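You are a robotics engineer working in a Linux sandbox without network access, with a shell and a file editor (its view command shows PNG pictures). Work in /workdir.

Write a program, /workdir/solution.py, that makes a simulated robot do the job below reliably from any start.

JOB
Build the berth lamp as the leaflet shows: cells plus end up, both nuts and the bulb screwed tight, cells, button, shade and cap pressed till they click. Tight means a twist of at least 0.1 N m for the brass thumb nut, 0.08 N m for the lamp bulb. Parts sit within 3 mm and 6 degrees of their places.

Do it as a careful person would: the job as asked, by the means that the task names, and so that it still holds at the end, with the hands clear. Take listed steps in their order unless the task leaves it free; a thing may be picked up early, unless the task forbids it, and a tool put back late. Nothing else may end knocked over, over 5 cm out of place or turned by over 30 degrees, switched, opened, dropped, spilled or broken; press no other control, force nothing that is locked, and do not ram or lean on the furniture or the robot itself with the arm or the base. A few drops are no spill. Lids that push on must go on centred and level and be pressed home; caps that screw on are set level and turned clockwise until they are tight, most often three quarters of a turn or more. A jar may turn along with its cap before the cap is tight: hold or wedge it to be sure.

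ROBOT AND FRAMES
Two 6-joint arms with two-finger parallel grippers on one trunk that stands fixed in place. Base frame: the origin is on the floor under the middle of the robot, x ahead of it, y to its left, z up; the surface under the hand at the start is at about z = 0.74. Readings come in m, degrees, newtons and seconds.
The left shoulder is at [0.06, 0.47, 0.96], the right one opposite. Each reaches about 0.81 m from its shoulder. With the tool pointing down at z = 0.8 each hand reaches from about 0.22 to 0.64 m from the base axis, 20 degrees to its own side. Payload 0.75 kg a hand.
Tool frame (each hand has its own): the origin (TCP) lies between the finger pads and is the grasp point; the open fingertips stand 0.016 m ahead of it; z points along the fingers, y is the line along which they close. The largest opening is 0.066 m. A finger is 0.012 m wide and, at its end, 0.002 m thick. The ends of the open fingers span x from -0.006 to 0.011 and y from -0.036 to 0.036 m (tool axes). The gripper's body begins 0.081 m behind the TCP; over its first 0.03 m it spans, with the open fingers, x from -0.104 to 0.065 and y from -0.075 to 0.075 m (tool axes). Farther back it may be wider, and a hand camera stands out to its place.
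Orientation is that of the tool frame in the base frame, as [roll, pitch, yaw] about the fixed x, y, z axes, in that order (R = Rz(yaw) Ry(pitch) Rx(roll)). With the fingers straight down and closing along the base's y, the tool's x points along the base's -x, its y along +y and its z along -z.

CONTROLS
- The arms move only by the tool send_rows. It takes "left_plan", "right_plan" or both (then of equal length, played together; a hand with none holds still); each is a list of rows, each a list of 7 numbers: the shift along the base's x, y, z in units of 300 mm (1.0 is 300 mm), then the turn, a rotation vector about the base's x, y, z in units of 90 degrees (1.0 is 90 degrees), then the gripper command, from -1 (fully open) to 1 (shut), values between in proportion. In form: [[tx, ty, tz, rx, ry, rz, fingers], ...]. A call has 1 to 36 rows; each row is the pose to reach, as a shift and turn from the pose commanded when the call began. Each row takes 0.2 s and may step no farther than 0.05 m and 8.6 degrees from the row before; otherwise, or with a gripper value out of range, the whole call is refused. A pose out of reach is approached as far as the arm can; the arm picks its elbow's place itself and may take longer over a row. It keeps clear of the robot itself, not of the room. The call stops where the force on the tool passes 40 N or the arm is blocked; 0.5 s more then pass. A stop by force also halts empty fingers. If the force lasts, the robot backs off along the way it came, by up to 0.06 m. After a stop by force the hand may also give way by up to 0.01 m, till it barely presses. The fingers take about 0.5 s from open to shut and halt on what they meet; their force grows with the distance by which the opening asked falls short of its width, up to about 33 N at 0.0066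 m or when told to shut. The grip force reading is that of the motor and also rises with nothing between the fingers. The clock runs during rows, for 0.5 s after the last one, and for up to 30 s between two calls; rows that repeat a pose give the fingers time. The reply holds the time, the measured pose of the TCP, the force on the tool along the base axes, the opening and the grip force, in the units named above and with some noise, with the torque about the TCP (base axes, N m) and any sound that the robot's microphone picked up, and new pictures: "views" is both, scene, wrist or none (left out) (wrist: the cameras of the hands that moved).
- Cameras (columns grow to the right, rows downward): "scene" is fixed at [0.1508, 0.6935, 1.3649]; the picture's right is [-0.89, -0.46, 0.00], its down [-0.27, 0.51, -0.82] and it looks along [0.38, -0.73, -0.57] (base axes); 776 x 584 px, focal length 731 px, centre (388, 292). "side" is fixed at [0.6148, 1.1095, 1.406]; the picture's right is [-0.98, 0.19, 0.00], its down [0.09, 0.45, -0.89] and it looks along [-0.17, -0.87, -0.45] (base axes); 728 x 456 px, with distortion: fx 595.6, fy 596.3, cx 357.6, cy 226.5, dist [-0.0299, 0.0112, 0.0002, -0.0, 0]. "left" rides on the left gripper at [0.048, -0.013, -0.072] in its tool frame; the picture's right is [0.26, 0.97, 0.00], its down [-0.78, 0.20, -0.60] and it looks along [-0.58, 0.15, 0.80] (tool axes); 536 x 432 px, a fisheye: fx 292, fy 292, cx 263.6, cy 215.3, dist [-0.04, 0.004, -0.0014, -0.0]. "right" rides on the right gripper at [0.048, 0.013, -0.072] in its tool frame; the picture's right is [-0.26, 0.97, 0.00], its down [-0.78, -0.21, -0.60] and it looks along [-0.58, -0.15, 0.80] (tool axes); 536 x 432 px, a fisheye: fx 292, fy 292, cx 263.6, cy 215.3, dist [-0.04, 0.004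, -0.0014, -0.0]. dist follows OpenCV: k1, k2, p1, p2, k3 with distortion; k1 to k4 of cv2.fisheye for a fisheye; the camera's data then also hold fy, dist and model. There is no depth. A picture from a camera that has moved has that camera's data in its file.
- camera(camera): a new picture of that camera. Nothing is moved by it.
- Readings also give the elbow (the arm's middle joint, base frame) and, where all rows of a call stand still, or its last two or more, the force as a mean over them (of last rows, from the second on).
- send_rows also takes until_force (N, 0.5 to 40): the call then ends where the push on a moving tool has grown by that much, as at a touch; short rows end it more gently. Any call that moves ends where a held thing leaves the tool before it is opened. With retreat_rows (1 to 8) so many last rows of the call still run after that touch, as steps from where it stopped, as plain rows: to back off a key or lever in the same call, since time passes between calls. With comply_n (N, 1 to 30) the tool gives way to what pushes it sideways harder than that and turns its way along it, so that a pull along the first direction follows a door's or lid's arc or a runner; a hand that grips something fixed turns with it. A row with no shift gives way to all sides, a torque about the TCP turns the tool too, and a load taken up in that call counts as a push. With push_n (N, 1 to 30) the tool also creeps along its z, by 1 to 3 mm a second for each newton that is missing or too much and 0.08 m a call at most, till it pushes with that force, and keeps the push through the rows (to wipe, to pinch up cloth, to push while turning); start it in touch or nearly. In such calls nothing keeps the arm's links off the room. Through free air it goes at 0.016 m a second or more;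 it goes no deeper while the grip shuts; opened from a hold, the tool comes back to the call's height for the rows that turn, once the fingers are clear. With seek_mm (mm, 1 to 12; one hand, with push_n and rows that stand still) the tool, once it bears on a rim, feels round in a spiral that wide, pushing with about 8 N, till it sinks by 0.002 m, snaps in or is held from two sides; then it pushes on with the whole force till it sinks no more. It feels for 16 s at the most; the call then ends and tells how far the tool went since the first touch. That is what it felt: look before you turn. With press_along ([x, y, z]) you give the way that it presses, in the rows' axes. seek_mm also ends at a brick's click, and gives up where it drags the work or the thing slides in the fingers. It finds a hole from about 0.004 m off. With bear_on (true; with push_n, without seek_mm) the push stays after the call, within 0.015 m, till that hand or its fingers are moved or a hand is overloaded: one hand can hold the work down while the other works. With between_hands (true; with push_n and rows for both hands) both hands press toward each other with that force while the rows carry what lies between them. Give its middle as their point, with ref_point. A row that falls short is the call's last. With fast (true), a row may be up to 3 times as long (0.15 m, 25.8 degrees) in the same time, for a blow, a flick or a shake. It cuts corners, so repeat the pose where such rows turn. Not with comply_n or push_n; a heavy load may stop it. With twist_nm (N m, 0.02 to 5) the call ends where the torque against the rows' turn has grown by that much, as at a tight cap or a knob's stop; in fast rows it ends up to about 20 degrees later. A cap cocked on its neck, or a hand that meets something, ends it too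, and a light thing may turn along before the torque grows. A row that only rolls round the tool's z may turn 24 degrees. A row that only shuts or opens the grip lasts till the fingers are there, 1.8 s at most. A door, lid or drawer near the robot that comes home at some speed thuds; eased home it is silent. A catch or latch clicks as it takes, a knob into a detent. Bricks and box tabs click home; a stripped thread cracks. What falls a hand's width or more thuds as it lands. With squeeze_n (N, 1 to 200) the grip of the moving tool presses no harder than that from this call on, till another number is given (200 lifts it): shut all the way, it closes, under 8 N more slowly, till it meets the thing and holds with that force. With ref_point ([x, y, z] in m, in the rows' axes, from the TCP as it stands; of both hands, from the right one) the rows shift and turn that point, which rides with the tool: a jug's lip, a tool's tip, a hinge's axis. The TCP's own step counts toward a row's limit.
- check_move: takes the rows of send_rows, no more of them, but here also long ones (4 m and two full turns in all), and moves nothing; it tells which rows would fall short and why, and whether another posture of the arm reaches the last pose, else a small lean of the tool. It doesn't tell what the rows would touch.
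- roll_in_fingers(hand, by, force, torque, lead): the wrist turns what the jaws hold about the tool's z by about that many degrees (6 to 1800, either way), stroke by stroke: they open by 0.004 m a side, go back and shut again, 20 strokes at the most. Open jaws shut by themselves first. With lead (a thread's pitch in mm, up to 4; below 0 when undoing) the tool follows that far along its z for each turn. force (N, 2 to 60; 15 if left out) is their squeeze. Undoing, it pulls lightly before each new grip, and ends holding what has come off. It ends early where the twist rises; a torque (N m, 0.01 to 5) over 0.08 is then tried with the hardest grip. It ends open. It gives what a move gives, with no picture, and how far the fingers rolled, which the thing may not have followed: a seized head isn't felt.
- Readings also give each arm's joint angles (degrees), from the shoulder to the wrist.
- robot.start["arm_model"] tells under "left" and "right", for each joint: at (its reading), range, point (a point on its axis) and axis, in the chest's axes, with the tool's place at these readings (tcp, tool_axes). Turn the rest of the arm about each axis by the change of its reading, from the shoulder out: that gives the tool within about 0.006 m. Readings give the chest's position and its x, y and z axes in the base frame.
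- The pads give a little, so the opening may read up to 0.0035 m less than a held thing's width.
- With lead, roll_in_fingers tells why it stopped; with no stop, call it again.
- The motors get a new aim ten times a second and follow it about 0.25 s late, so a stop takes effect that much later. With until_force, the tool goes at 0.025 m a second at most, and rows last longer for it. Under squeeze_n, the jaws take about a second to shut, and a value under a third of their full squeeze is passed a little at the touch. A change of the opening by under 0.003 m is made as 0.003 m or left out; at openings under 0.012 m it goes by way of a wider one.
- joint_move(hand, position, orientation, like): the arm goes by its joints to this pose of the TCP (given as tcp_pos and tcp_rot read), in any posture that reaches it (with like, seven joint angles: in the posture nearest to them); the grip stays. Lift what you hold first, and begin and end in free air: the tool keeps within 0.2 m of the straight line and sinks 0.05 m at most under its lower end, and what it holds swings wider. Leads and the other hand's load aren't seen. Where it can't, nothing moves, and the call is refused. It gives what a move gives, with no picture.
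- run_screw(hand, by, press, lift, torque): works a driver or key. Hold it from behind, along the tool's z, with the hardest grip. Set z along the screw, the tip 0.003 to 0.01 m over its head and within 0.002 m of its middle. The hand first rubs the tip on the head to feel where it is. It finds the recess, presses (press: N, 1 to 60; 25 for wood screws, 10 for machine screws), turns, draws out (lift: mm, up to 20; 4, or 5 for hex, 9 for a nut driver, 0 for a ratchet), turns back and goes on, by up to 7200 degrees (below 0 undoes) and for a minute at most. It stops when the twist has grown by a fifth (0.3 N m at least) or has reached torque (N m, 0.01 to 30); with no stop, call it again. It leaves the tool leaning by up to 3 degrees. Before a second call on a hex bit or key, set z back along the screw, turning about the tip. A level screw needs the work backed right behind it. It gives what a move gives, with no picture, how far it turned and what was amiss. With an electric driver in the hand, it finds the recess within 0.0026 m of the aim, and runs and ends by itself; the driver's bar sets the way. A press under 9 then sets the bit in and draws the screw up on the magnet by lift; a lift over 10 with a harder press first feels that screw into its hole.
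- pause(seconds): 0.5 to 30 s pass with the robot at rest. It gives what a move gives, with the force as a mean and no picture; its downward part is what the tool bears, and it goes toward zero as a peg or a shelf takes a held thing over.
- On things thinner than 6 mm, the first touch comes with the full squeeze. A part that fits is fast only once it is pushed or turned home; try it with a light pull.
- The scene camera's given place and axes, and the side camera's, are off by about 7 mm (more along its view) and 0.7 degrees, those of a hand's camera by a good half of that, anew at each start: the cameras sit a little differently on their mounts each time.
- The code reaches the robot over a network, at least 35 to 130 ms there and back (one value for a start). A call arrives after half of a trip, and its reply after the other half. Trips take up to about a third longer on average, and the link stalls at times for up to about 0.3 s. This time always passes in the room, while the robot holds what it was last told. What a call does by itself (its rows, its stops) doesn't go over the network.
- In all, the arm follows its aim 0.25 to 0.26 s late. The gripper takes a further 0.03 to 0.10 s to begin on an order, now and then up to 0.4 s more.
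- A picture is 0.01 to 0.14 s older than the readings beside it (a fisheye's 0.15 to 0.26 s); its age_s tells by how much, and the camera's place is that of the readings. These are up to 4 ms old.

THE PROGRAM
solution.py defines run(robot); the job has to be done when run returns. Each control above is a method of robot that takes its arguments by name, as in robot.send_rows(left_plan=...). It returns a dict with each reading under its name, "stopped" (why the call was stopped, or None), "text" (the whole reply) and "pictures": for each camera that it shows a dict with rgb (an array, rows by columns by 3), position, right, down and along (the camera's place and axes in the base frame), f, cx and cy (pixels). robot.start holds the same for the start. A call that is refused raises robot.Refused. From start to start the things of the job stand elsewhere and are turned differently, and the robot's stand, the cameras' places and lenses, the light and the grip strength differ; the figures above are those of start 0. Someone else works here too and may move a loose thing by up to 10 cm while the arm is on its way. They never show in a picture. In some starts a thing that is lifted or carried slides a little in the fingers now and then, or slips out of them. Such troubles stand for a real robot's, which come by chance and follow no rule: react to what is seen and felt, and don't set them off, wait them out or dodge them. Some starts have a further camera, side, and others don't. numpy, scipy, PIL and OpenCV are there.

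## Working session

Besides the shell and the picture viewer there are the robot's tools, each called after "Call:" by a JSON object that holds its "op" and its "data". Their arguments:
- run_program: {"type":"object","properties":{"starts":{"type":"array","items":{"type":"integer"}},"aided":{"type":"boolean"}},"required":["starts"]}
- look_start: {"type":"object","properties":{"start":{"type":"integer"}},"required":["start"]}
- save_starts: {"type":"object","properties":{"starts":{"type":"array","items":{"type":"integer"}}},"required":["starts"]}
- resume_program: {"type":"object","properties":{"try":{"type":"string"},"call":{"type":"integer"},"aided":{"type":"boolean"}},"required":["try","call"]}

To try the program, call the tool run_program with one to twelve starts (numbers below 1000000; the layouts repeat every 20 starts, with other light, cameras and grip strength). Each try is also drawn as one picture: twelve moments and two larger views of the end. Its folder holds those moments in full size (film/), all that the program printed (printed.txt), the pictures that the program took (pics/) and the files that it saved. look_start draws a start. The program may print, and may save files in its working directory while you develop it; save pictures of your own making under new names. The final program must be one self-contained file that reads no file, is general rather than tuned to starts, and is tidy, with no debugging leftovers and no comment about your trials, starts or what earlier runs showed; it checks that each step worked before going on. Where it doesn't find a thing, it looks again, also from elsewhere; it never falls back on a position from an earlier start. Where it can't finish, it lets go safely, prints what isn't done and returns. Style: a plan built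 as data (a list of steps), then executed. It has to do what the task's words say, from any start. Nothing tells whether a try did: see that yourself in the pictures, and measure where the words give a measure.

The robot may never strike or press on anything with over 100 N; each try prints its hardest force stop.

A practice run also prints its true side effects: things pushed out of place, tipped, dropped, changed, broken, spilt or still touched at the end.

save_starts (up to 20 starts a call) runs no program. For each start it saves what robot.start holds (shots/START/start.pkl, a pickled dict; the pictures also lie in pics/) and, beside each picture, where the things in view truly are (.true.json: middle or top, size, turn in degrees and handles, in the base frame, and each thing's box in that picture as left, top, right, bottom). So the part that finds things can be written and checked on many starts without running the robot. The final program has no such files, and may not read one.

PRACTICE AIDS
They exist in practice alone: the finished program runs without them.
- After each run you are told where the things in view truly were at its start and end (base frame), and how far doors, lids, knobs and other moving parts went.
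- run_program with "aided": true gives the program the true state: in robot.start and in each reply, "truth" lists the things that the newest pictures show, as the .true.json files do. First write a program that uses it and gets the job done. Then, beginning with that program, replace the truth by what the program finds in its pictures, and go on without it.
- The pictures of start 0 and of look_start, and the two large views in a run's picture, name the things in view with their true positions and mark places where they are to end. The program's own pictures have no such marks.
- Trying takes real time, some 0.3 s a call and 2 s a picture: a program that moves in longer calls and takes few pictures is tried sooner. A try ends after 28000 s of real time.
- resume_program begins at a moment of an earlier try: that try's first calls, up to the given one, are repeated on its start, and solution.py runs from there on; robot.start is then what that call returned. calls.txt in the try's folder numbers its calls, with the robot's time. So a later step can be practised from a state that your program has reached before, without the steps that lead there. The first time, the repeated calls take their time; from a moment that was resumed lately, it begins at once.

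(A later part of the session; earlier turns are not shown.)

```bash
cd /workdir; wc -l src/*.py; cat src/d_arm.py
```

```text
  334 src/a_geom.py
  103 src/b_models.py
  276 src/c_view.py
  308 src/d_arm.py
  318 src/e_bench.py
  192 src/f_plan.py
  201 src/g_skills.py
  128 src/h_main.py
   20 src/palette.py
  132 src/z_dev.py
 2012 total


# ---------------------------------------------------------------- arms

class Failed(Exception):
    """A step did not work this time."""


UPPER_ARM, ELBOW_OFFSET = np.hypot(0.05955, 0.3), np.arctan2(0.05955, 0.3)
FOREARM, HAND_LENGTH = 0.3, 0.19974
STIFFNESS = np.array([139, 230, 375, 49, 120, 15])
LIFT = np.eye(6)[1]
FULL_GAP = 0.066


def gravity_load(q):
    """The torque of the arm's weight on each joint."""
    _, lift, elbow, roll, bend, _ = np.moveaxis(q, -1, 0)
    sine, cosine = np.sin(lift + elbow), np.cos(lift + elbow)
    at_elbow = 4.2 * sine + 0.9 * (np.cos(bend) * sine + np.sin(bend) * np.cos(roll) * cosine)
    return np.stack([0 * lift, 6.7 * np.sin(lift + ELBOW_OFFSET) + at_elbow, at_elbow,
                     -0.9 * np.sin(bend) * np.sin(roll) * sine,
                     0.9 * (np.sin(bend) * cosine + np.cos(bend) * np.cos(roll) * sine), 0 * lift], -1)


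class Chain:
    """An arm's geometry as its motors read it."""

    def __init__(self, shoulder):
        self.shoulder = np.asarray(shoulder, float)
        self.signs = np.where([1, 0, 0, 1, 0, 1], -np.sign(shoulder[1]), 1)

    def forward(self, q):
        a = np.moveaxis(q * self.signs, -1, 0)
        base = about(2, a[0])
        upper, fore = base @ about(1, a[1] + ELBOW_OFFSET), base @ about(1, a[1] + a[2])
        hand = fore @ about(2, a[3]) @ about(1, a[4]) @ about(2, a[5])
        return pose(self.shoulder + (UPPER_ARM * upper + FOREARM * fore + HAND_LENGTH * hand)[..., 2], hand)

    def backward(self, T):
        """The posture for a tool pose; out of reach, the arm is stretched."""
        x, y, z = np.moveaxis(T[..., :3, 3] - HAND_LENGTH * T[..., :3, 2] - self.shoulder, -1, 0)
        cosine = (x * x + y * y + z * z - UPPER_ARM ** 2 - FOREARM ** 2) / (2 * UPPER_ARM * FOREARM)
        elbow, swing = np.arccos(np.clip(cosine, -1, 1)), np.arctan2(y, x)
        lift = np.arctan2(np.hypot(x, y), z) - np.arctan2(FOREARM * np.sin(elbow), UPPER_ARM + FOREARM * np.cos(elbow))
        M = np.swapaxes(about(2, swing) @ about(1, lift + elbow), -1, -2) @ T[..., :3, :3]
        return self.signs * np.stack([swing, lift - ELBOW_OFFSET, elbow + ELBOW_OFFSET,
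                                      np.arctan2(M[..., 1, 2], M[..., 0, 2]), np.arccos(np.clip(M[..., 2, 2], -1, 1)),
                                      np.arctan2(M[..., 2, 1], -M[..., 2, 0])], -1)

    def rates(self, q, point=(0, 0, 0)):
        """How a point of the tool shifts, and how the tool turns, as each joint turns."""
        poses = self.forward(q + 1e-6 * np.eye(7, 6, -1)) @ pose(point)
        return np.array([difference(T, poses[0]) for T in poses[1:]]).T / 1e-6


def strain(q):
    """A cost of postures that grows toward the joints' limits and the arm's dead points."""
    low, high = np.array([[-100, -60, 30, -115, 16, -168], [130, 67.5, 150, 115, 120, 168]]) * DEG
    margin = np.minimum(q - low, high - q) / (np.array([20, 12, 25, 70, 30, 60]) * DEG)
    return np.where(margin.min(-1) < 0, np.inf, (np.maximum(1 - margin, 0) ** 2).sum(-1))


class Calibration:
    """A Kalman filter that learns from the hand camera's fitted poses where the tool truly is."""

    OFFSET, SAG, BASE, MOUNT, LOCAL = (slice(6 * k, 6 * k + 6) for k in range(5))
    ROUGHNESS = spread(0.5, 0.12)

    def __init__(self, chain, mount, mount_covariance):
        self.chain, self.first_mount = chain, mount
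        self.state = np.zeros(30)
        self.covariance = block_diag(np.diag((np.array([0.7, 0.7, 0.7, 2.5, 2.5, 2.5]) * DEG) ** 2),
                                     np.diag((np.array([0, 0.06, 0.12, 0.6, 0.6, 0]) * DEG) ** 2),
                                     spread([15, 15, 8], [0.3, 0.3, 1.2]), mount_covariance, self.ROUGHNESS)
        self.last = None

    def base(self, state):
        middle = pose([0.45, 0, TABLE_Z])
        return nudged(middle, state[self.BASE]) @ inverse(middle)

    def tool(self, q, state=None):
        state = self.state if state is None else state
        true = q + state[self.OFFSET] + state[self.SAG] * gravity_load(q)
        return nudged(self.base(state) @ self.chain.forward(true), state[self.LOCAL])

    def mount(self, state=None):
        return nudged(self.first_mount, (self.state if state is None else state)[self.MOUNT])

    def posture(self, T):
        true = self.chain.backward(inverse(self.base(self.state)) @ nudged(T, -self.state[self.LOCAL]))
        q = true - self.state[self.OFFSET]
        return q - self.state[self.SAG] * gravity_load(q)

    def forget(self, kept):
        fade = np.ones(len(self.state))
        fade[self.LOCAL] = kept
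        self.state, self.covariance = self.state * fade, self.covariance * np.outer(fade, fade)
        self.covariance[self.LOCAL, self.LOCAL] += (1 - kept ** 2) * self.ROUGHNESS

    def expect(self, q):
        """The camera's pose in this posture, and its covariance."""
        if self.last is not None:
            self.forget(0.97 * np.exp(-norm(q - self.last)))
        poses = [self.tool(q, s) @ self.mount(s) for s in self.state + 1e-6 * np.eye(31, 30, -1)]
        self.last, self.expected = q, poses[0]
        self.rates = np.array([difference(T, poses[0]) for T in poses[1:]]).T / 1e-6
        return poses[0], self.rates @ self.covariance @ self.rates.T

    def learn(self, camera, covariance):
        prior = self.rates @ self.covariance @ self.rates.T
        gain = self.covariance @ self.rates.T @ np.linalg.inv(prior)
        self.state = self.state + gain @ difference(camera, self.expected)
        self.covariance = self.covariance - gain @ (prior - covariance) @ gain.T


class Friction:
    """The joints sag, and stick till their aim leads them by some angle. This learns by how much."""

    SAG = np.array([0, 0.18, 0.06, 0.1, 0.1, 0]) * DEG
    SCATTER = np.array([0.07, 0.17, 0.2, 0.1, 0.18, 0.12]) * DEG

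    def __init__(self):
        self.state = np.array([[0, lead] for lead in (0.16, 1.17, 0.43, 0.16, 0.25, 0.2)]) * DEG
        self.covariance = np.array([np.diag([0.2 * DEG, 0.3 * lead]) ** 2 for lead in self.state[:, 1]])

    def aim(self, q, directions=0):
        bias, lead = self.state.T
        return q - self.SAG * gravity_load(q) + bias + directions * lead

    def learn(self, aim, q, directions):
        """Takes where the joints stopped under this aim, coming from these directions."""
        surprise = aim - self.aim(q, directions)
        for j in np.flatnonzero(directions):
            rate, P = np.array([1, directions[j]]), self.covariance[j]
            variance = rate @ P @ rate + self.SCATTER[j] ** 2
            gain = P @ rate / max(variance, surprise[j] ** 2 / 4)
            self.state[j] += gain * surprise[j]
            self.covariance[j] = P - np.outer(gain, rate @ P) + np.diag([0.3, 0.15]) ** 2 * self.SCATTER[j] ** 2


class Arm:
    """Moves one arm to true poses."""

    def __init__(self, robot, side):
        self.robot, self.side = robot, side
        self.chain = Chain(np.add(robot.start['arm_model'][side]['point'][1], robot.start['chest position']).round(3))
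        self.friction, self.heard = Friction(), []
        self.read(robot.start)
        mount = inverse(self.chain.forward(self.q)) @ View(robot.start['pictures'][side]).pose
        self.calibration = Calibration(self.chain, mount, spread(3.5, 0.35))
        self.aim, self.aim_known, self.grip = self.friction.aim(self.q), False, -1.0
        self.held = self.in_hand = self.grey = None
        self.outward, self.parked, self.held_gap = np.sign(self.chain.shoulder[1]), False, 0.0

    def read(self, reply):
        self.reply = reply
        reading = lambda name: np.array(reply[f'{self.side}_{name}'], float)
        q = np.delete(reading('joint angles'), 2) * DEG
        T = pose(reading('tcp_pos'), Rotation.from_euler('xyz', reading('tcp_rot'), degrees=True).as_matrix())
        weights = 1 / np.repeat([0.1 * MM, 0.05 * DEG], 3)
        rows = np.vstack([self.chain.rates(q) * weights[:, None], np.eye(6) / (0.04 * DEG)])
        self.q = q + np.linalg.lstsq(rows, np.r_[weights * difference(T, self.chain.forward(q)), np.zeros(6)], None)[0]
        self.gap = float(reading('finger_gap'))
        self.heard.append(reply.get('heard') or '')

    @property
    def tool(self):
        return self.calibration.tool(self.q)

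    def posture(self, T):
        return self.calibration.posture(T)

    def call(self, control, **arguments):
        self.read(getattr(self.robot, control)(**arguments))
        if self.held:
            self.held.pose = self.tool @ self.in_hand
            if self.gap < 0.6 * self.held_gap:
                lost, self.held = self.held, None
                lost.seen_from = np.inf
                self.lose_aim()
                raise Failed(f'the {lost.kind.name} slipped out of the fingers')
        return self.reply

    def lose_aim(self):
        """After a call that has moved the aim by itself."""
        self.aim, self.aim_known = self.q, False

    def regain_aim(self):
        """Gives the motors a known aim again; for free air only."""
        if not self.aim_known:
            self.aim, self.aim_known = self.friction.aim(self.q), True
            T = self.chain.forward(self.aim)
            self.call('joint_move', hand=self.side, position=T[:3, 3].tolist(),
                      orientation=Rotation.from_matrix(T[:3, :3]).as_euler('xyz', degrees=True).tolist(),
                      like=np.insert(self.aim / DEG, 2, 0).tolist())

    def send(self, aims, **options):
        """Plays these joint aims, one a row, with more rows where a step is too long. Tells whether all were played."""
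        poses, steps = [self.chain.forward(self.aim)], []
        for before, aim in zip([self.aim, *aims], aims):
            step = difference(self.chain.forward(aim), poses[-1])
            count = int(max(norm(step[:3]) / 0.046, norm(step[3:]) / (8 * DEG))) + 1
            steps += [before + (aim - before) * k / count for k in range(1, count + 1)]
            poses += [self.chain.forward(q) for q in steps[-count:]]
        for first in range(0, len(steps), 36):
            rows = [[*difference(T, poses[first]) / np.repeat([0.3, 90 * DEG], 3), self.grip]
                    for T in poses[first + 1:first + 37]]
            self.call('send_rows', **{self.side + '_plan': np.array(rows).tolist()}, views='none', **options)
            self.aim = steps[first + len(rows) - 1]
            if self.reply['stopped'] or 'out of reach' in self.reply['text']:
                self.lose_aim()
                return False
        return True

    def aims(self, postures):
        """The aims that lead each moving joint through these postures, and the joints' last directions."""
        directions, turned, aims = np.zeros(6), self.q, []
        for q in postures:
            moving = np.abs(q - turned) > 0.02 * DEG
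            directions, turned = np.where(moving, np.sign(q - turned), directions), np.where(moving, q, turned)
            aims.append(self.friction.aim(q, directions))
        return aims, directions

    def follow(self, postures, free=True):
        """Goes through these postures and lets the joints rest; in free air that teaches their friction."""
        before = self.q
        aims, directions = self.aims(postures)
        if not self.send(aims + aims[-1:] * 2 + [self.friction.aim(postures[-1])]):
            raise Failed(f'the {self.side} arm was stopped on its way')
        if free and self.aim_known:
            moved = (self.q - before) * directions > 0.05 * DEG
            self.friction.learn(aims[-1], self.q, directions * (moved | (np.abs(postures[-1] - before) > 0.5 * DEG)))

    def line(self, T, pace):
        """The postures along the straight way to T, pace metres apart."""
        start = self.tool
        step = difference(T, start)
        count = int(max(norm(step[:3]) / pace, norm(step[3:]) / (6 * DEG))) + 1
        return list(self.posture(np.array([nudged(start, step * k / count) for k in range(1, count + 1)])))

    def go(self, T, pace=0.015, free=True):
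        self.follow(self.line(T, pace), free)

    def exerting(self, force, point):
        """What the aim needs more for a point of the tool to exert this force."""
        return self.chain.rates(self.q, point)[:3].T @ force / STIFFNESS

    def push(self, force, point):
        """Pushes with a point of the tool, gradually and without leaving the place."""
        way = np.linalg.solve(self.chain.rates(self.q, point), np.r_[unit(force), 0, 0, 0])
        aim = self.friction.aim(self.q, np.tanh(2 * way)) + self.exerting(force, point)
        self.send([self.aim + (aim - self.aim) * min(k / 4, 1) for k in range(1, 7)])

    def relax(self):
        self.send([self.friction.aim(self.q)] * 2)

    def lowered(self, point, z):
        """The posture in which the shoulder alone has brought a point of the tool to the height z."""
        q = self.q
        for _ in range(3):
            q = q + LIFT * (z - apply(self.calibration.tool(q), point)[2]) / self.chain.rates(q, point)[2, 1]
        return q

    def take_aim(self, T, point, slack, tilt, height, tries=12):
        """Hovers so that lowering the shoulder alone would bring a point of the tool to its place at pose T.

        Sticking joints move by jumps, so each try turns only those that are worth the risk.
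        Tells whether that came within slack (mm) and tilt (degrees).
        """
        goal, scale = T @ pose(point), np.array([slack, slack, 0.2, tilt, tilt, tilt]) * np.repeat([MM, DEG], 3)
        for attempt in range(tries + 1):
            landing = self.lowered(point, goal[2, 3])
            error = difference(goal, self.calibration.tool(landing) @ pose(point)) / scale
            if max(norm(error[:2]), norm(error[3:5]), abs(error[5])) < 1 or attempt == tries:
                return attempt < tries
            rates = self.chain.rates(landing, point) / scale[:, None]
            rates = rates - np.outer(rates[:, 1], rates[2] / rates[2, 1])
            risks = 0.5 * ((rates * Friction.SCATTER) ** 2).sum(0) + 0.05
            options = []
            for chosen in list(itertools.product((0, 1), (0,), *[(0, 1)] * 4))[1:]:
                used = rates * chosen
                step = np.linalg.solve(used.T @ used + np.eye(6) / (4 * DEG) ** 2, used.T @ error)
                options.append((norm(error - rates @ step) ** 2 + risks @ chosen, step))
            q = self.q + min(options, key=lambda option: option[0])[1]
            too_high = apply(self.calibration.tool(q), point)[2] - goal[2, 3] - height
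            if abs(too_high) > 0.3 * height:
                q = q - LIFT * too_high / self.chain.rates(q, point)[2, 1]
            self.follow([q])

    def land(self, T, point, slack, tilt, height=5 * MM):
        """Comes down from above to a pose, as exactly as slack (mm) at a point of the tool and tilt (degrees) ask."""
        self.go(shifted(T, height * EZ), 0.008)
        self.take_aim(T, point, slack, tilt, height)
        self.follow([self.lowered(point, apply(T, point)[2])], free=False)

    def open(self, gap):
        grip, self.held = 1 - 2 * min(gap, FULL_GAP) / FULL_GAP, None
        if grip != self.grip:
            self.grip = grip
            self.send([self.aim] * 2)

    def shut(self, squeeze=200):
        self.grip = 1.0
        self.send([self.aim], squeeze_n=squeeze)

    def hold(self, part):
        self.held, self.in_hand, self.held_gap = part, inverse(self.tool) @ part.pose, self.gap
```

```bash
cd /workdir; cat src/g_skills.py src/h_main.py src/z_dev.py; cat tools/build.sh exp/e10.py
```

```text
# ---------------------------------------------------------------- handling loose parts

LAMP_PLACE = np.array([0.325, 0.01, TABLE_Z])
SPOTS = np.array([(x, y * side, TABLE_Z) for x in (0.28, 0.32, 0.36) for y in np.arange(0.15, 0.37, 0.035)
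                  for side in (1, -1)])
SURVEY = [(-0.08, 0.18), (-0.08, -0.18), (-0.17, 0.05), (-0.17, -0.05), (-0.1, 0.33), (-0.1, -0.33), (0.08, 0.25),
          (0.08, -0.25), (-0.25, 0.22), (-0.25, -0.22), (0.06, 0.04), (0.06, -0.04), (-0.25, 0.42), (-0.25, -0.42)]


class Handler(Mover):
    """Finds loose parts, takes them and sets them down."""

    def arm_for(self, point):
        return self.arms[int(point[1] < 0)]

    def get_ready(self):
        self.find_board(View(self.robot.start['pictures']['scene']))
        if not self.board:
            raise Failed('the parts board was not found')
        for arm in self.arms:
            self.park(arm)
            self.find_mount(arm)
        for target in SURVEY[:4]:
            self.survey(self.board.place + [*target, 0])

    def survey(self, point):
        """Looks over the table around a point."""
        arm = self.arm_for(point)
        self.travel(arm, self.viewpoint(arm, point, (-0.17, 0, 0.15), lowest=0.92))
        arm.open(FULL_GAP)
        self.take_stock(self.look(arm))

    def take_stock(self, view):
        self.check_known(view)
        self.find_missing(view)

    def find(self, kind):
        """A loose part of this kind, looked at closely."""
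        targets = [self.board.place + [*target, 0] for target in SURVEY]
        while True:
            parts = [part for part in self.loose() if part.kind is kind]
            if parts:
                part = min(parts, key=lambda part: (part.tilt > 0.3, norm(part.place - LAMP_PLACE)))
                if self.inspect(part):
                    return part
                targets.insert(0, part.place)
            if not targets:
                raise Failed(f'no {kind.name} was found')
            self.survey(targets.pop(0))

    def inspect(self, part):
        """Looks closely at a part, a small one that lies along its axis. Tells whether it is there."""
        arm, kind = self.arm_for(part.middle), part.kind
        along = None if np.sin(part.tilt) < 0.7 else part.pose[:3, 2]
        if along is not None and kind in (CELL, BULB):
            along = np.cross(EZ, along)
        self.travel(arm, self.viewpoint(arm, part.middle, (0, 0, 0.05 + kind.reach), along))
        arm.open(FULL_GAP)
        view = self.look(arm)
        if kind is FOOT:
            return True
        found = self.identify(kind, Evidence(view, self.others(arm, part)), view.project(part.middle), part)
        if found:
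            part.move_to(found.pose)
            part.seen_from = found.seen_from
        else:
            self.parts.remove(part)
        self.take_stock(view)
        return part in self.parts

    def best_move(self, part, grips, goals, costs=0.0):
        """The cost, the grip, the tool's pose and the arm for taking a part to one of these poses."""
        arms = [arm for arm in self.arms if part.middle[1] * arm.outward > -0.12]
        return min(((*self.plan_move(arm, part, grips, goals, costs), arm) for arm in arms), key=lambda move: move[0])

    def pick(self, arm, part, grip, take):
        """Takes a part, and lifts it a little."""
        hold = inverse(part.pose) @ take
        top = apply(part.pose, part.kind.skin)[:, 2].max()
        height = max(top - apply(take, TIP)[2] + 0.012, 0.025)
        self.travel(arm, shifted(take, height * EZ))
        arm.open(grip.opening)
        if not self.confirm(part, self.look(arm)):
            raise Failed(f'the {part.kind.name} is no longer where it was')
        arm.go(shifted(part.pose @ hold, height * EZ))
        arm.land(part.pose @ hold, TIP, 1.0, 2.0)
        arm.shut()
        show(arm, 'shut on ' + part.kind.name); note('   off', difference(arm.tool, part.pose @ hold) / U)
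        if not -4 * MM < arm.gap - grip.width < 2.5 * MM:
            arm.open(grip.opening)
            raise Failed(f'the fingers missed the {part.kind.name}')
        arm.hold(part)
        arm.in_hand[1, 3] -= apply(arm.in_hand, part.kind.middle)[1]
        arm.go(shifted(arm.tool, 0.03 * EZ), 0.006, free=False)
        self.check_load(arm, 2, 6)

    def check_load(self, arm, shift=1.0, angle=2.0):
        """Looks how the part sits in the fingers."""
        view = self.look(arm)
        if self.fit_load(view, shift, angle).share < 0.5 and self.fit_load(view, 5, 20).share < 0.5:
            note('   LOAD NOT SEEN')

    def withdraw(self, arm, opening):
        arm.open(opening)
        arm.go(arm.tool @ pose(-0.012 * EZ), 0.006, free=False)
        arm.go(shifted(arm.tool, 0.025 * EZ), free=False)

    def free_spots(self, part):
        """The nearest places on the table with room around them, and a cost for each."""
        others = [other for other in self.parts if other is not part]
        gaps = np.min([np.linalg.norm((SPOTS - other.middle)[:, :2], axis=1) - other.kind.reach for other in others], 0)
        costs = 4 * np.linalg.norm(SPOTS - part.middle, axis=1) + 4 * np.abs(np.abs(SPOTS[:, 1]) - 0.22)
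        costs += (np.minimum(gaps - part.kind.reach - 0.04, 0) / 0.015) ** 2
        best = np.argsort(costs)[:4]
        return SPOTS[best], costs[best]

    def resting_places(self, part):
        """Poses on the table that bring a part nearer to standing within easy reach, and a cost for each."""
        kind, goals, costs = part.kind, [], []
        for spot, cost in zip(*self.free_spots(part)):
            outward = azimuth(spot - self.arm_for(spot).chain.shoulder)
            goals += list(spun(kind.resting(np.eye(3), *spot), 12))
            costs += [cost] * 12
            for way in (np.arange(-2, 3) * 40 * DEG if kind.tumbles and part.tilt > 1 else []):
                goals += list(spun(kind.resting(about(2, outward + way) @ about(1, np.pi / 2), *spot), 4))
                costs += [cost + 8 + abs(way)] * 4
        return np.array(goals), np.array(costs)

    def stage(self, part):
        """Stands a part on a free place within easy reach, or lays it so that the next grip can."""
        goals, costs = self.resting_places(part)
        cost, grip, take, arm = self.best_move(part, grips_of(part.kind, 175 if part.kind.tumbles else 45), goals, costs)
        note('stage', part.kind.name, part.middle / MM, 'tilt %.0f' % (part.tilt / DEG), arm.side, 'cost %.1f' % cost, 'lean %.0f' % (lean_of(take) / DEG))
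        if cost > 60:
            raise Failed(f'there is no room to take the {part.kind.name}')
        self.pick(arm, part, grip, take)
        self.set_down(arm)

    def set_down(self, arm):
        part = arm.held
        cost, goal = self.plan_put(arm, *self.resting_places(part))
        self.travel(arm, shifted(goal, 0.02 * EZ) @ inverse(arm.in_hand))
        self.check_load(arm)
        arm.land(shifted(goal, -2 * MM * EZ) @ inverse(arm.in_hand), arm.in_hand[:3, 3], 3.0, 1.5, 7 * MM)
        note('   down', cost, difference(part.pose, goal) / U)
        part.pose, part.seen_from = shifted(goal, (part.place - goal[:3, 3]) * [1, 1, 0]), np.inf
        self.withdraw(arm, arm.gap + 14 * MM)

    def in_the_way(self, part):
        """Whether a part lies near the foot's way to the lamp's place."""
        way = np.linspace(self.foot.place, LAMP_PLACE - 0.04 * EX, 20)
        return np.linalg.norm((way - part.middle)[:, :2], axis=1).min() < 0.08 + part.kind.reach

    def fetch_foot(self):
        """Draws the heavy foot by its cell holder to where both hands reach it from straight above."""
        foot = self.find(FOOT)
        for _ in range(12):
            part = next((part for part in self.loose() if part.kind.tumbles and self.in_the_way(part)), None)
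            if part and self.inspect(part) and self.in_the_way(part):
                self.stage(part)

        def grasp(at):
            lean = np.interp(at[0, 3], [LAMP_PLACE[0], 0.5], [12 * DEG, 42 * DEG])
            return at @ hand_pose(22.6 * MM * EZ, 0, lean) @ pose(-TIP)

        arm = min(self.arms, key=lambda arm: strain(arm.posture(grasp(foot.pose))))
        self.travel(arm, shifted(grasp(foot.pose), 0.065 * EZ))
        arm.open(0.031)
        for height in (0.03, 0.012):
            self.look(arm)
            arm.go(shifted(grasp(foot.pose), height * EZ))
        arm.land(grasp(foot.pose), TIP, 1.5, 2.0)
        arm.shut()
        show(arm, 'shut on foot')
        if abs(arm.gap - FOOT.width) > 3 * MM:
            arm.open(0.031)
            raise Failed('the fingers missed the lamp foot')
        pull = 3.0
        for _ in range(25):
            here = apply(arm.tool, TIP) - 22.6 * MM * EZ
            way = (LAMP_PLACE - here) * [1, 1, 0]
            foot.pose = pose(here)
            if norm(way) < 0.008 or arm.gap < FOOT.width / 2:
                break
            step = unit(way) * min(norm(way), 0.02)
            there = np.r_[(here + step)[:2], self.floor(here + step + 0.03 * EX)]
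            more = arm.exerting(pull * unit(way) + 2 * EZ, TIP)
            aims = [aim + more for aim in arm.aims(arm.line(grasp(pose(there)), 0.005))[0]]
            arm.send(aims + aims[-1:])
            gained = (apply(arm.tool, TIP) - here) @ unit(way)
            pull = np.clip(pull + (norm(step) - gained) / (4 * MM), 0, 18)
            show(arm, 'drag %.1f' % pull)
        arm.follow([arm.q], free=False)
        foot.pose, self.foot_doubt = pose(np.r_[here[:2], self.floor(here)]), sliding(5, 5)
        self.withdraw(arm, 0.031)
        arm.go(shifted(arm.tool, 0.04 * EZ))
        self.look(arm)
        if norm((foot.place - LAMP_PLACE)[:2]) > 0.02:
            raise Failed('the lamp foot did not come along')


# ---------------------------------------------------------------- building the lamp

class Step:
    """A part's place on the foot (mm): the heights of its lower end where it enters and where it is home."""

    def __init__(self, name, kind, at, mouth, home, click=False, twist=0, slant=0):
        self.name, self.kind, self.at = name, kind, np.array([*at, 0]) * MM
        self.mouth, self.home, self.click, self.twist, self.slant = mouth * MM, home * MM, click, twist, slant


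PLAN = [Step('far cell', CELL, WELLS[0], 26.2, 8, click=True),
        Step('middle cell', CELL, WELLS[1], 26.2, 8, click=True),
        Step('near cell', CELL, WELLS[2], 26.2, 8, click=True),
        Step('contact plate', PLATE, (0, 0), 72, 58.8, slant=25),
        Step('left nut', NUT, POSTS[0], 72, 61.6, twist=0.1),
        Step('right nut', NUT, POSTS[1], 72, 61.6, twist=0.1),
        Step('bulb', BULB, (0, 0), 75.7, 63, twist=0.08),
        Step('button', BUTTON, PIN, 28, 17, click=True),
        Step('shade', SHADE, (0, 0), 23.2, 18, click=True, slant=20),
        Step('cap', CAP, (0, 0), 144, 129, click=True, slant=20)]


class Builder(Handler):
    """Puts the parts on the lamp."""

    def seats(self, step):
        T = self.foot.pose @ pose(step.at + step.home * EZ)
        return spun(T) if step.kind.is_round else T @ pose(rotation=about(2, np.array([0, np.pi])))

    def take(self, step):
        """Takes a part with a grip that suits its step, after standing it up or bringing it nearer if need be."""
        for _ in range(5):
            part = self.find(step.kind)
            if part.tilt < 0.5:
                cost, grip, take, arm = self.best_move(part, grips_of(step.kind, step.slant), self.seats(step))
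                note('take', step.name, arm.side, 'cost %.1f' % cost, 'lean %.0f' % (lean_of(take) / DEG))
                if cost < 10:
                    self.pick(arm, part, grip, take)
                    return arm
            self.stage(part)
        raise Failed(f'the {step.kind.name} could not be taken upright')

    def on_foot(self, part):
        return apply(inverse(self.foot.pose), part.place)

    def insert(self, arm, step):
        """Brings the part in hand over its place and lets it sink in as far as it goes under a light push."""
        part = arm.held
        seat = inverse(self.foot.pose) @ self.plan_put(arm, self.seats(step))[1]
        tool_at = lambda z: self.foot.pose @ shifted(seat, (z - step.home) * EZ) @ inverse(arm.in_hand)
        self.travel(arm, tool_at(0.128 if step.kind is SHADE else step.mouth + 0.015))
        self.check_load(arm)
        arm.go(tool_at(step.mouth + 4 * MM), 0.004)
        for attempt in range(5):
            for _ in range(2):
                self.check_load(arm)
                arm.take_aim(tool_at(step.mouth), arm.in_hand[:3, 3], 0.35, 0.8, 4 * MM)
            arm.follow([arm.lowered(arm.in_hand[:3, 3], self.foot.place[2] + step.mouth - 2 * MM)], free=False)
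            for _ in range(10):
                before = self.on_foot(part)[2]
                note('   sinking', (self.on_foot(part) - step.at) / MM)
                arm.go(tool_at(before - 5 * MM), 0.002, free=False)
                if self.on_foot(part)[2] > before - 1.2 * MM:
                    break
            self.check_load(arm)
            note('   sunk', step.name, (self.on_foot(part) - step.at) / MM)
            if self.on_foot(part)[2] < step.mouth - 2.5 * MM or step.twist or step.kind is CAP:
                return
            arm.go(tool_at(step.mouth + 4 * MM), 0.003, free=False)
        raise Failed(f'the {step.name} did not go in')

    def bear_down(self, arm, point, forces):
        """Pushes harder and harder till it clicks, and tells whether it did."""
        for force in forces:
            if 'snap' not in ''.join(arm.heard):
                arm.push(-force * EZ, point)
                show(arm, 'push %d' % force)
        arm.relax()
        return 'snap' in ''.join(arm.heard)

    def press(self, arm, step):
        """Presses the part home, with the shut fingers on its top if it takes more than the grip can give."""
        part = arm.held
        clicked = self.bear_down(arm, arm.in_hand[:3, 3], (7, 11, 15) + (20, 25, 30) * (step.kind is SHADE))
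        self.withdraw(arm, arm.gap + 10 * MM)
        if not clicked and step.kind is not SHADE:
            top = self.foot.pose @ pose(step.at + (self.on_foot(part)[2] + step.kind.height) * EZ)
            touch = hand_pose(top[:3, 3], azimuth(-arm.tool[:3, 0])) @ pose(-TIP)
            arm.go(shifted(touch, 0.012 * EZ))
            arm.shut()
            arm.land(shifted(touch, -MM * EZ), TIP, 0.7, 2)
            clicked = self.bear_down(arm, TIP, (10, 15, 20, 25, 30))
            arm.go(shifted(touch, 0.02 * EZ), free=False)
        if not clicked:
            raise Failed(f'the {step.name} did not click')

    def screw(self, arm, step):
        part, arm.held = arm.held, None
        for _ in range(8):
            reply = arm.call('roll_in_fingers', hand=arm.side, by=360, force=15, torque=1.3 * step.twist, lead=0.8)
            arm.lose_aim()
            arm.grip = 1 - 2 * arm.gap / FULL_GAP
            show(arm, 'rolled'); note('   ', [l for l in reply['text'].split('\n') if not l.startswith(('left', 'right', 'chest', 'time'))])
            self.look(arm); note('   ', truth_of(step.kind.name[-3:]))
            if 'twist' in reply['text'] and 'no ' not in reply['text'].split('twist')[0][-30:]:
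                break
        self.withdraw(arm, arm.gap)

    def mount(self, step):
        arm = self.take(step)
        checkpoint(self, 'taken ' + step.name)
        part = arm.held
        arm.heard.clear()
        self.insert(arm, step)
        checkpoint(self, 'inserted ' + step.name)
        if step.click:
            self.press(arm, step)
        elif step.twist:
            self.screw(arm, step)
        else:
            self.withdraw(arm, arm.gap + 10 * MM)
        part.pose = self.foot.pose @ pose(step.at + step.home * EZ)
        view = self.look(arm)
        fit = Fit([view], [part], {part: spread([0.4, 0.4, 3], [1, 1, 1])}, self.others(arm, part), 3.0).finely((6, 4, 3, 2), LENIENCE)
        say(step.name, 'seen', ((self.on_foot(part) - step.at) / MM).round(1), '%.2f' % fit.share, truth_of(step.kind.name[-3:])[-2:])
        self.build_in(part, step.at + step.home * EZ)


# ---------------------------------------------------------------- dev harness
import pickle, time, os, traceback
np.set_printoptions(precision=2, suppress=True, linewidth=200)
U = np.repeat([MM, DEG], 3)


class Recorder:
    def __init__(s, robot):
        s.robot, s.start, s.Refused, s.n, s.log, s.t = robot, robot.start, robot.Refused, 0, [], robot.start['time_s']
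        s.truth = robot.start.get('truth')

    def __getattr__(s, name):
        def call(**a):
            s.n += 1
            r = getattr(s.robot, name)(**a)
            s.t = r.get('time_s', s.t); s.truth = r.get('truth') or s.truth
            s.log.append({**{k: v for k, v in r.items() if k not in ('pictures', 'truth')}, 'call': name, 'args': a, 'n': s.n})
            return r
        return call

    def __reduce__(s):
        return (int, (0,))


DETAIL = open('detail.txt', 'w')
def note(*a):
    print('[%d %.0fs]' % (REC.n, REC.t), *a, file=DETAIL, flush=True)
def say(*a):
    note(*a); print('[%d %.0fs]' % (REC.n, REC.t), *a)
def extras(r):
    return {k: v for k, v in r.items() if not k.startswith(('left_', 'right_', 'chest', 'left joints', 'right joints', 'truth', 'text', 'pictures', 'time_s', 'arm_model', 'stopped in')) and v is not None}
def show(arm, tag):
    note(tag, arm.side, 'tcp', arm.tool[:3, 3] / MM, 'F', np.array(arm.reply[arm.side + '_contact_force']), 'gap %.1f' % (arm.gap / MM), extras(arm.reply))

FITS = []
_finely = Fit.finely
def finely(s, *a, **k):
    _finely(s, *a, **k)
    v = s.views[-1]
    FITS.append(dict(n=REC.n, pose=v.pose, grey=v.grey, share=s.share, hits=s.hits, edges=s.edges,
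                     bodies=[(b.solids, b.pose) for b in s.bodies], others=[(b.solids, b.pose) for b in s.others],
                     riders=[(b.solids, b.pose) for b in v.riders]))
    return s
Fit.finely = finely


def plain(x):
    if isinstance(x, Solid):
        return {'class': type(x).__name__, **{k: plain(v) for k, v in vars(x).items()}}
    if isinstance(x, dict):
        return {k: plain(v) for k, v in x.items()}
    if isinstance(x, (list, tuple)):
        return type(x)(plain(v) for v in x)
    return x


import io
class Saver(pickle.Pickler):
    def persistent_id(s, o):
        if isinstance(o, Recorder): return 'REC'
        if isinstance(o, type) and globals().get(o.__name__) is o: return o.__name__
        return SHARED.get(id(o))
class Loader(pickle.Unpickler):
    def persistent_load(s, name): return REC if name == 'REC' else globals()[name]
SHARED = {id(v): k for k, v in list(globals().items()) if k.isupper() and (isinstance(v, list) and v and isinstance(v[0], Solid) or type(v).__name__ == 'Kind')}
def dump(o, name):
    with open(name, 'wb') as f: Saver(f).dump(o)
def checkpoint(bench, tag):
    dump(bench, 'state_%d.pkl' % REC.n); note('CHECKPOINT', tag)
def resume(path):
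    bench = Loader(open(path, 'rb')).load(); REC.n = int(path.split('_')[-1][:-4]); return bench
def true_things():
    T = {}
    for t in REC.truth or []: T[t['name'], tuple(t.get('centre', ()))] = t
    return [t for t in T.values() if 'yaw' in t]

MOVES = []
_learn = Friction.learn
def learn(s, aim, q, directions):
    MOVES.append((REC.n, id(s), aim, q, directions, s.state.copy(), aim - s.aim(q, directions))); _learn(s, aim, q, directions)
Friction.learn = learn

LOOKS = {}
_picture = Bench.picture
def picture(s, arm):
    f = io.BytesIO(); Saver(f).dump(s); LOOKS[REC.n + 1] = (f.getvalue(), arm.side, true_things())
    v = _picture(s, arm); v.n = REC.n; return v
Bench.picture = picture

_register = Bench.register
def register(s, view, *a):
    before = view.arm.tool; f = _register(s, view, *a)
    note('   look', view.arm.side, 'share %.2f' % f.share, f.hits, f.edges, 'corr', difference(view.arm.tool, before) / U, *(['foot', s.foot.place / MM, '%.1f' % (azimuth(s.foot.pose[:3, 0]) / DEG)] if s.foot else []))
    return f
Bench.register = register


_fit_load = Bench.fit_load
def fit_load(s, view, *a):
    before = view.arm.in_hand; f = _fit_load(s, view, *a)
    note('   load share %.2f' % f.share, f.hits, 'moved', difference(view.arm.in_hand, before) / U); return f
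Bench.fit_load = fit_load
_confirm = Bench.confirm
def confirm(s, part, view):
    before = part.pose; ok = _confirm(s, part, view); note('   confirm', ok, difference(part.pose, before) / U); return ok
Bench.confirm = confirm
_take_aim = Arm.take_aim
def take_aim(s, T, point, *a, **k):
    n = REC.n; ok = _take_aim(s, T, point, *a, **k)
    note('   aim', ok, 'tries', REC.n - n, difference(s.calibration.tool(s.lowered(point, apply(T, point)[2])) @ pose(point), T @ pose(point)) / U); return ok
Arm.take_aim = take_aim


_run = globals().get('experiment') or globals().get('run')
def run(robot):
    global REC
    REC = Recorder(robot); t0 = time.process_time()
    try:
        (globals().get('experiment') or _run)(REC)
    except Exception:
        print(traceback.format_exc()[-900:]); note(traceback.format_exc())
    finally:
        pickle.dump(REC.log, open('log.pkl', 'wb')); dump(FITS, 'fits.pkl'); dump(MOVES, 'moves.pkl'); dump(LOOKS, 'looks.pkl'); note('cpu', time.process_time() - t0)


def truth_of(name):
    T = true_things(); f = [t for t in T if t['name'] == 'lamp foot']
    if not f: return []
    o = np.array(f[0]['centre']) * 1000 + [15, 0, -37]
    return [(*(np.array(t['centre']) * 1000 - o).round().astype(int).tolist(), t['tilt']) for t in T if t['name'].endswith(name) and norm((np.array(t['centre']) * 1000 - o)[:2]) < 90]
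#!/bin/bash
# build.sh            -> final program ; build.sh dev [exp.py] -> with the dev harness
cd /workdir
F="src/a_geom.py src/b_models.py src/palette.py src/c_view.py src/d_arm.py src/e_bench.py $(ls src/[f-y]_*.py 2>/dev/null)"
if [ "$1" = dev ]; then cat $F src/z_dev.py $2 > solution.py; else cat $F > solution.py; fi
python -c "import ast;ast.parse(open('solution.py').read())"

def experiment(robot):
    b = Builder(robot); b.get_ready()
    for _ in range(3):
        try: b.fetch_foot(); break
        except Failed as e: say('FAILED', e)
    checkpoint(b, 'foot')
    for step in PLAN:
        for _ in range(2):
            try: b.mount(step); break
            except Failed as e:
                say('FAILED', e)
                if any(a.held for a in b.arms) or 'click' in str(e): return
        else: return
        checkpoint(b, 'done ' + step.name)
    for a in b.arms: b.park(a)
```

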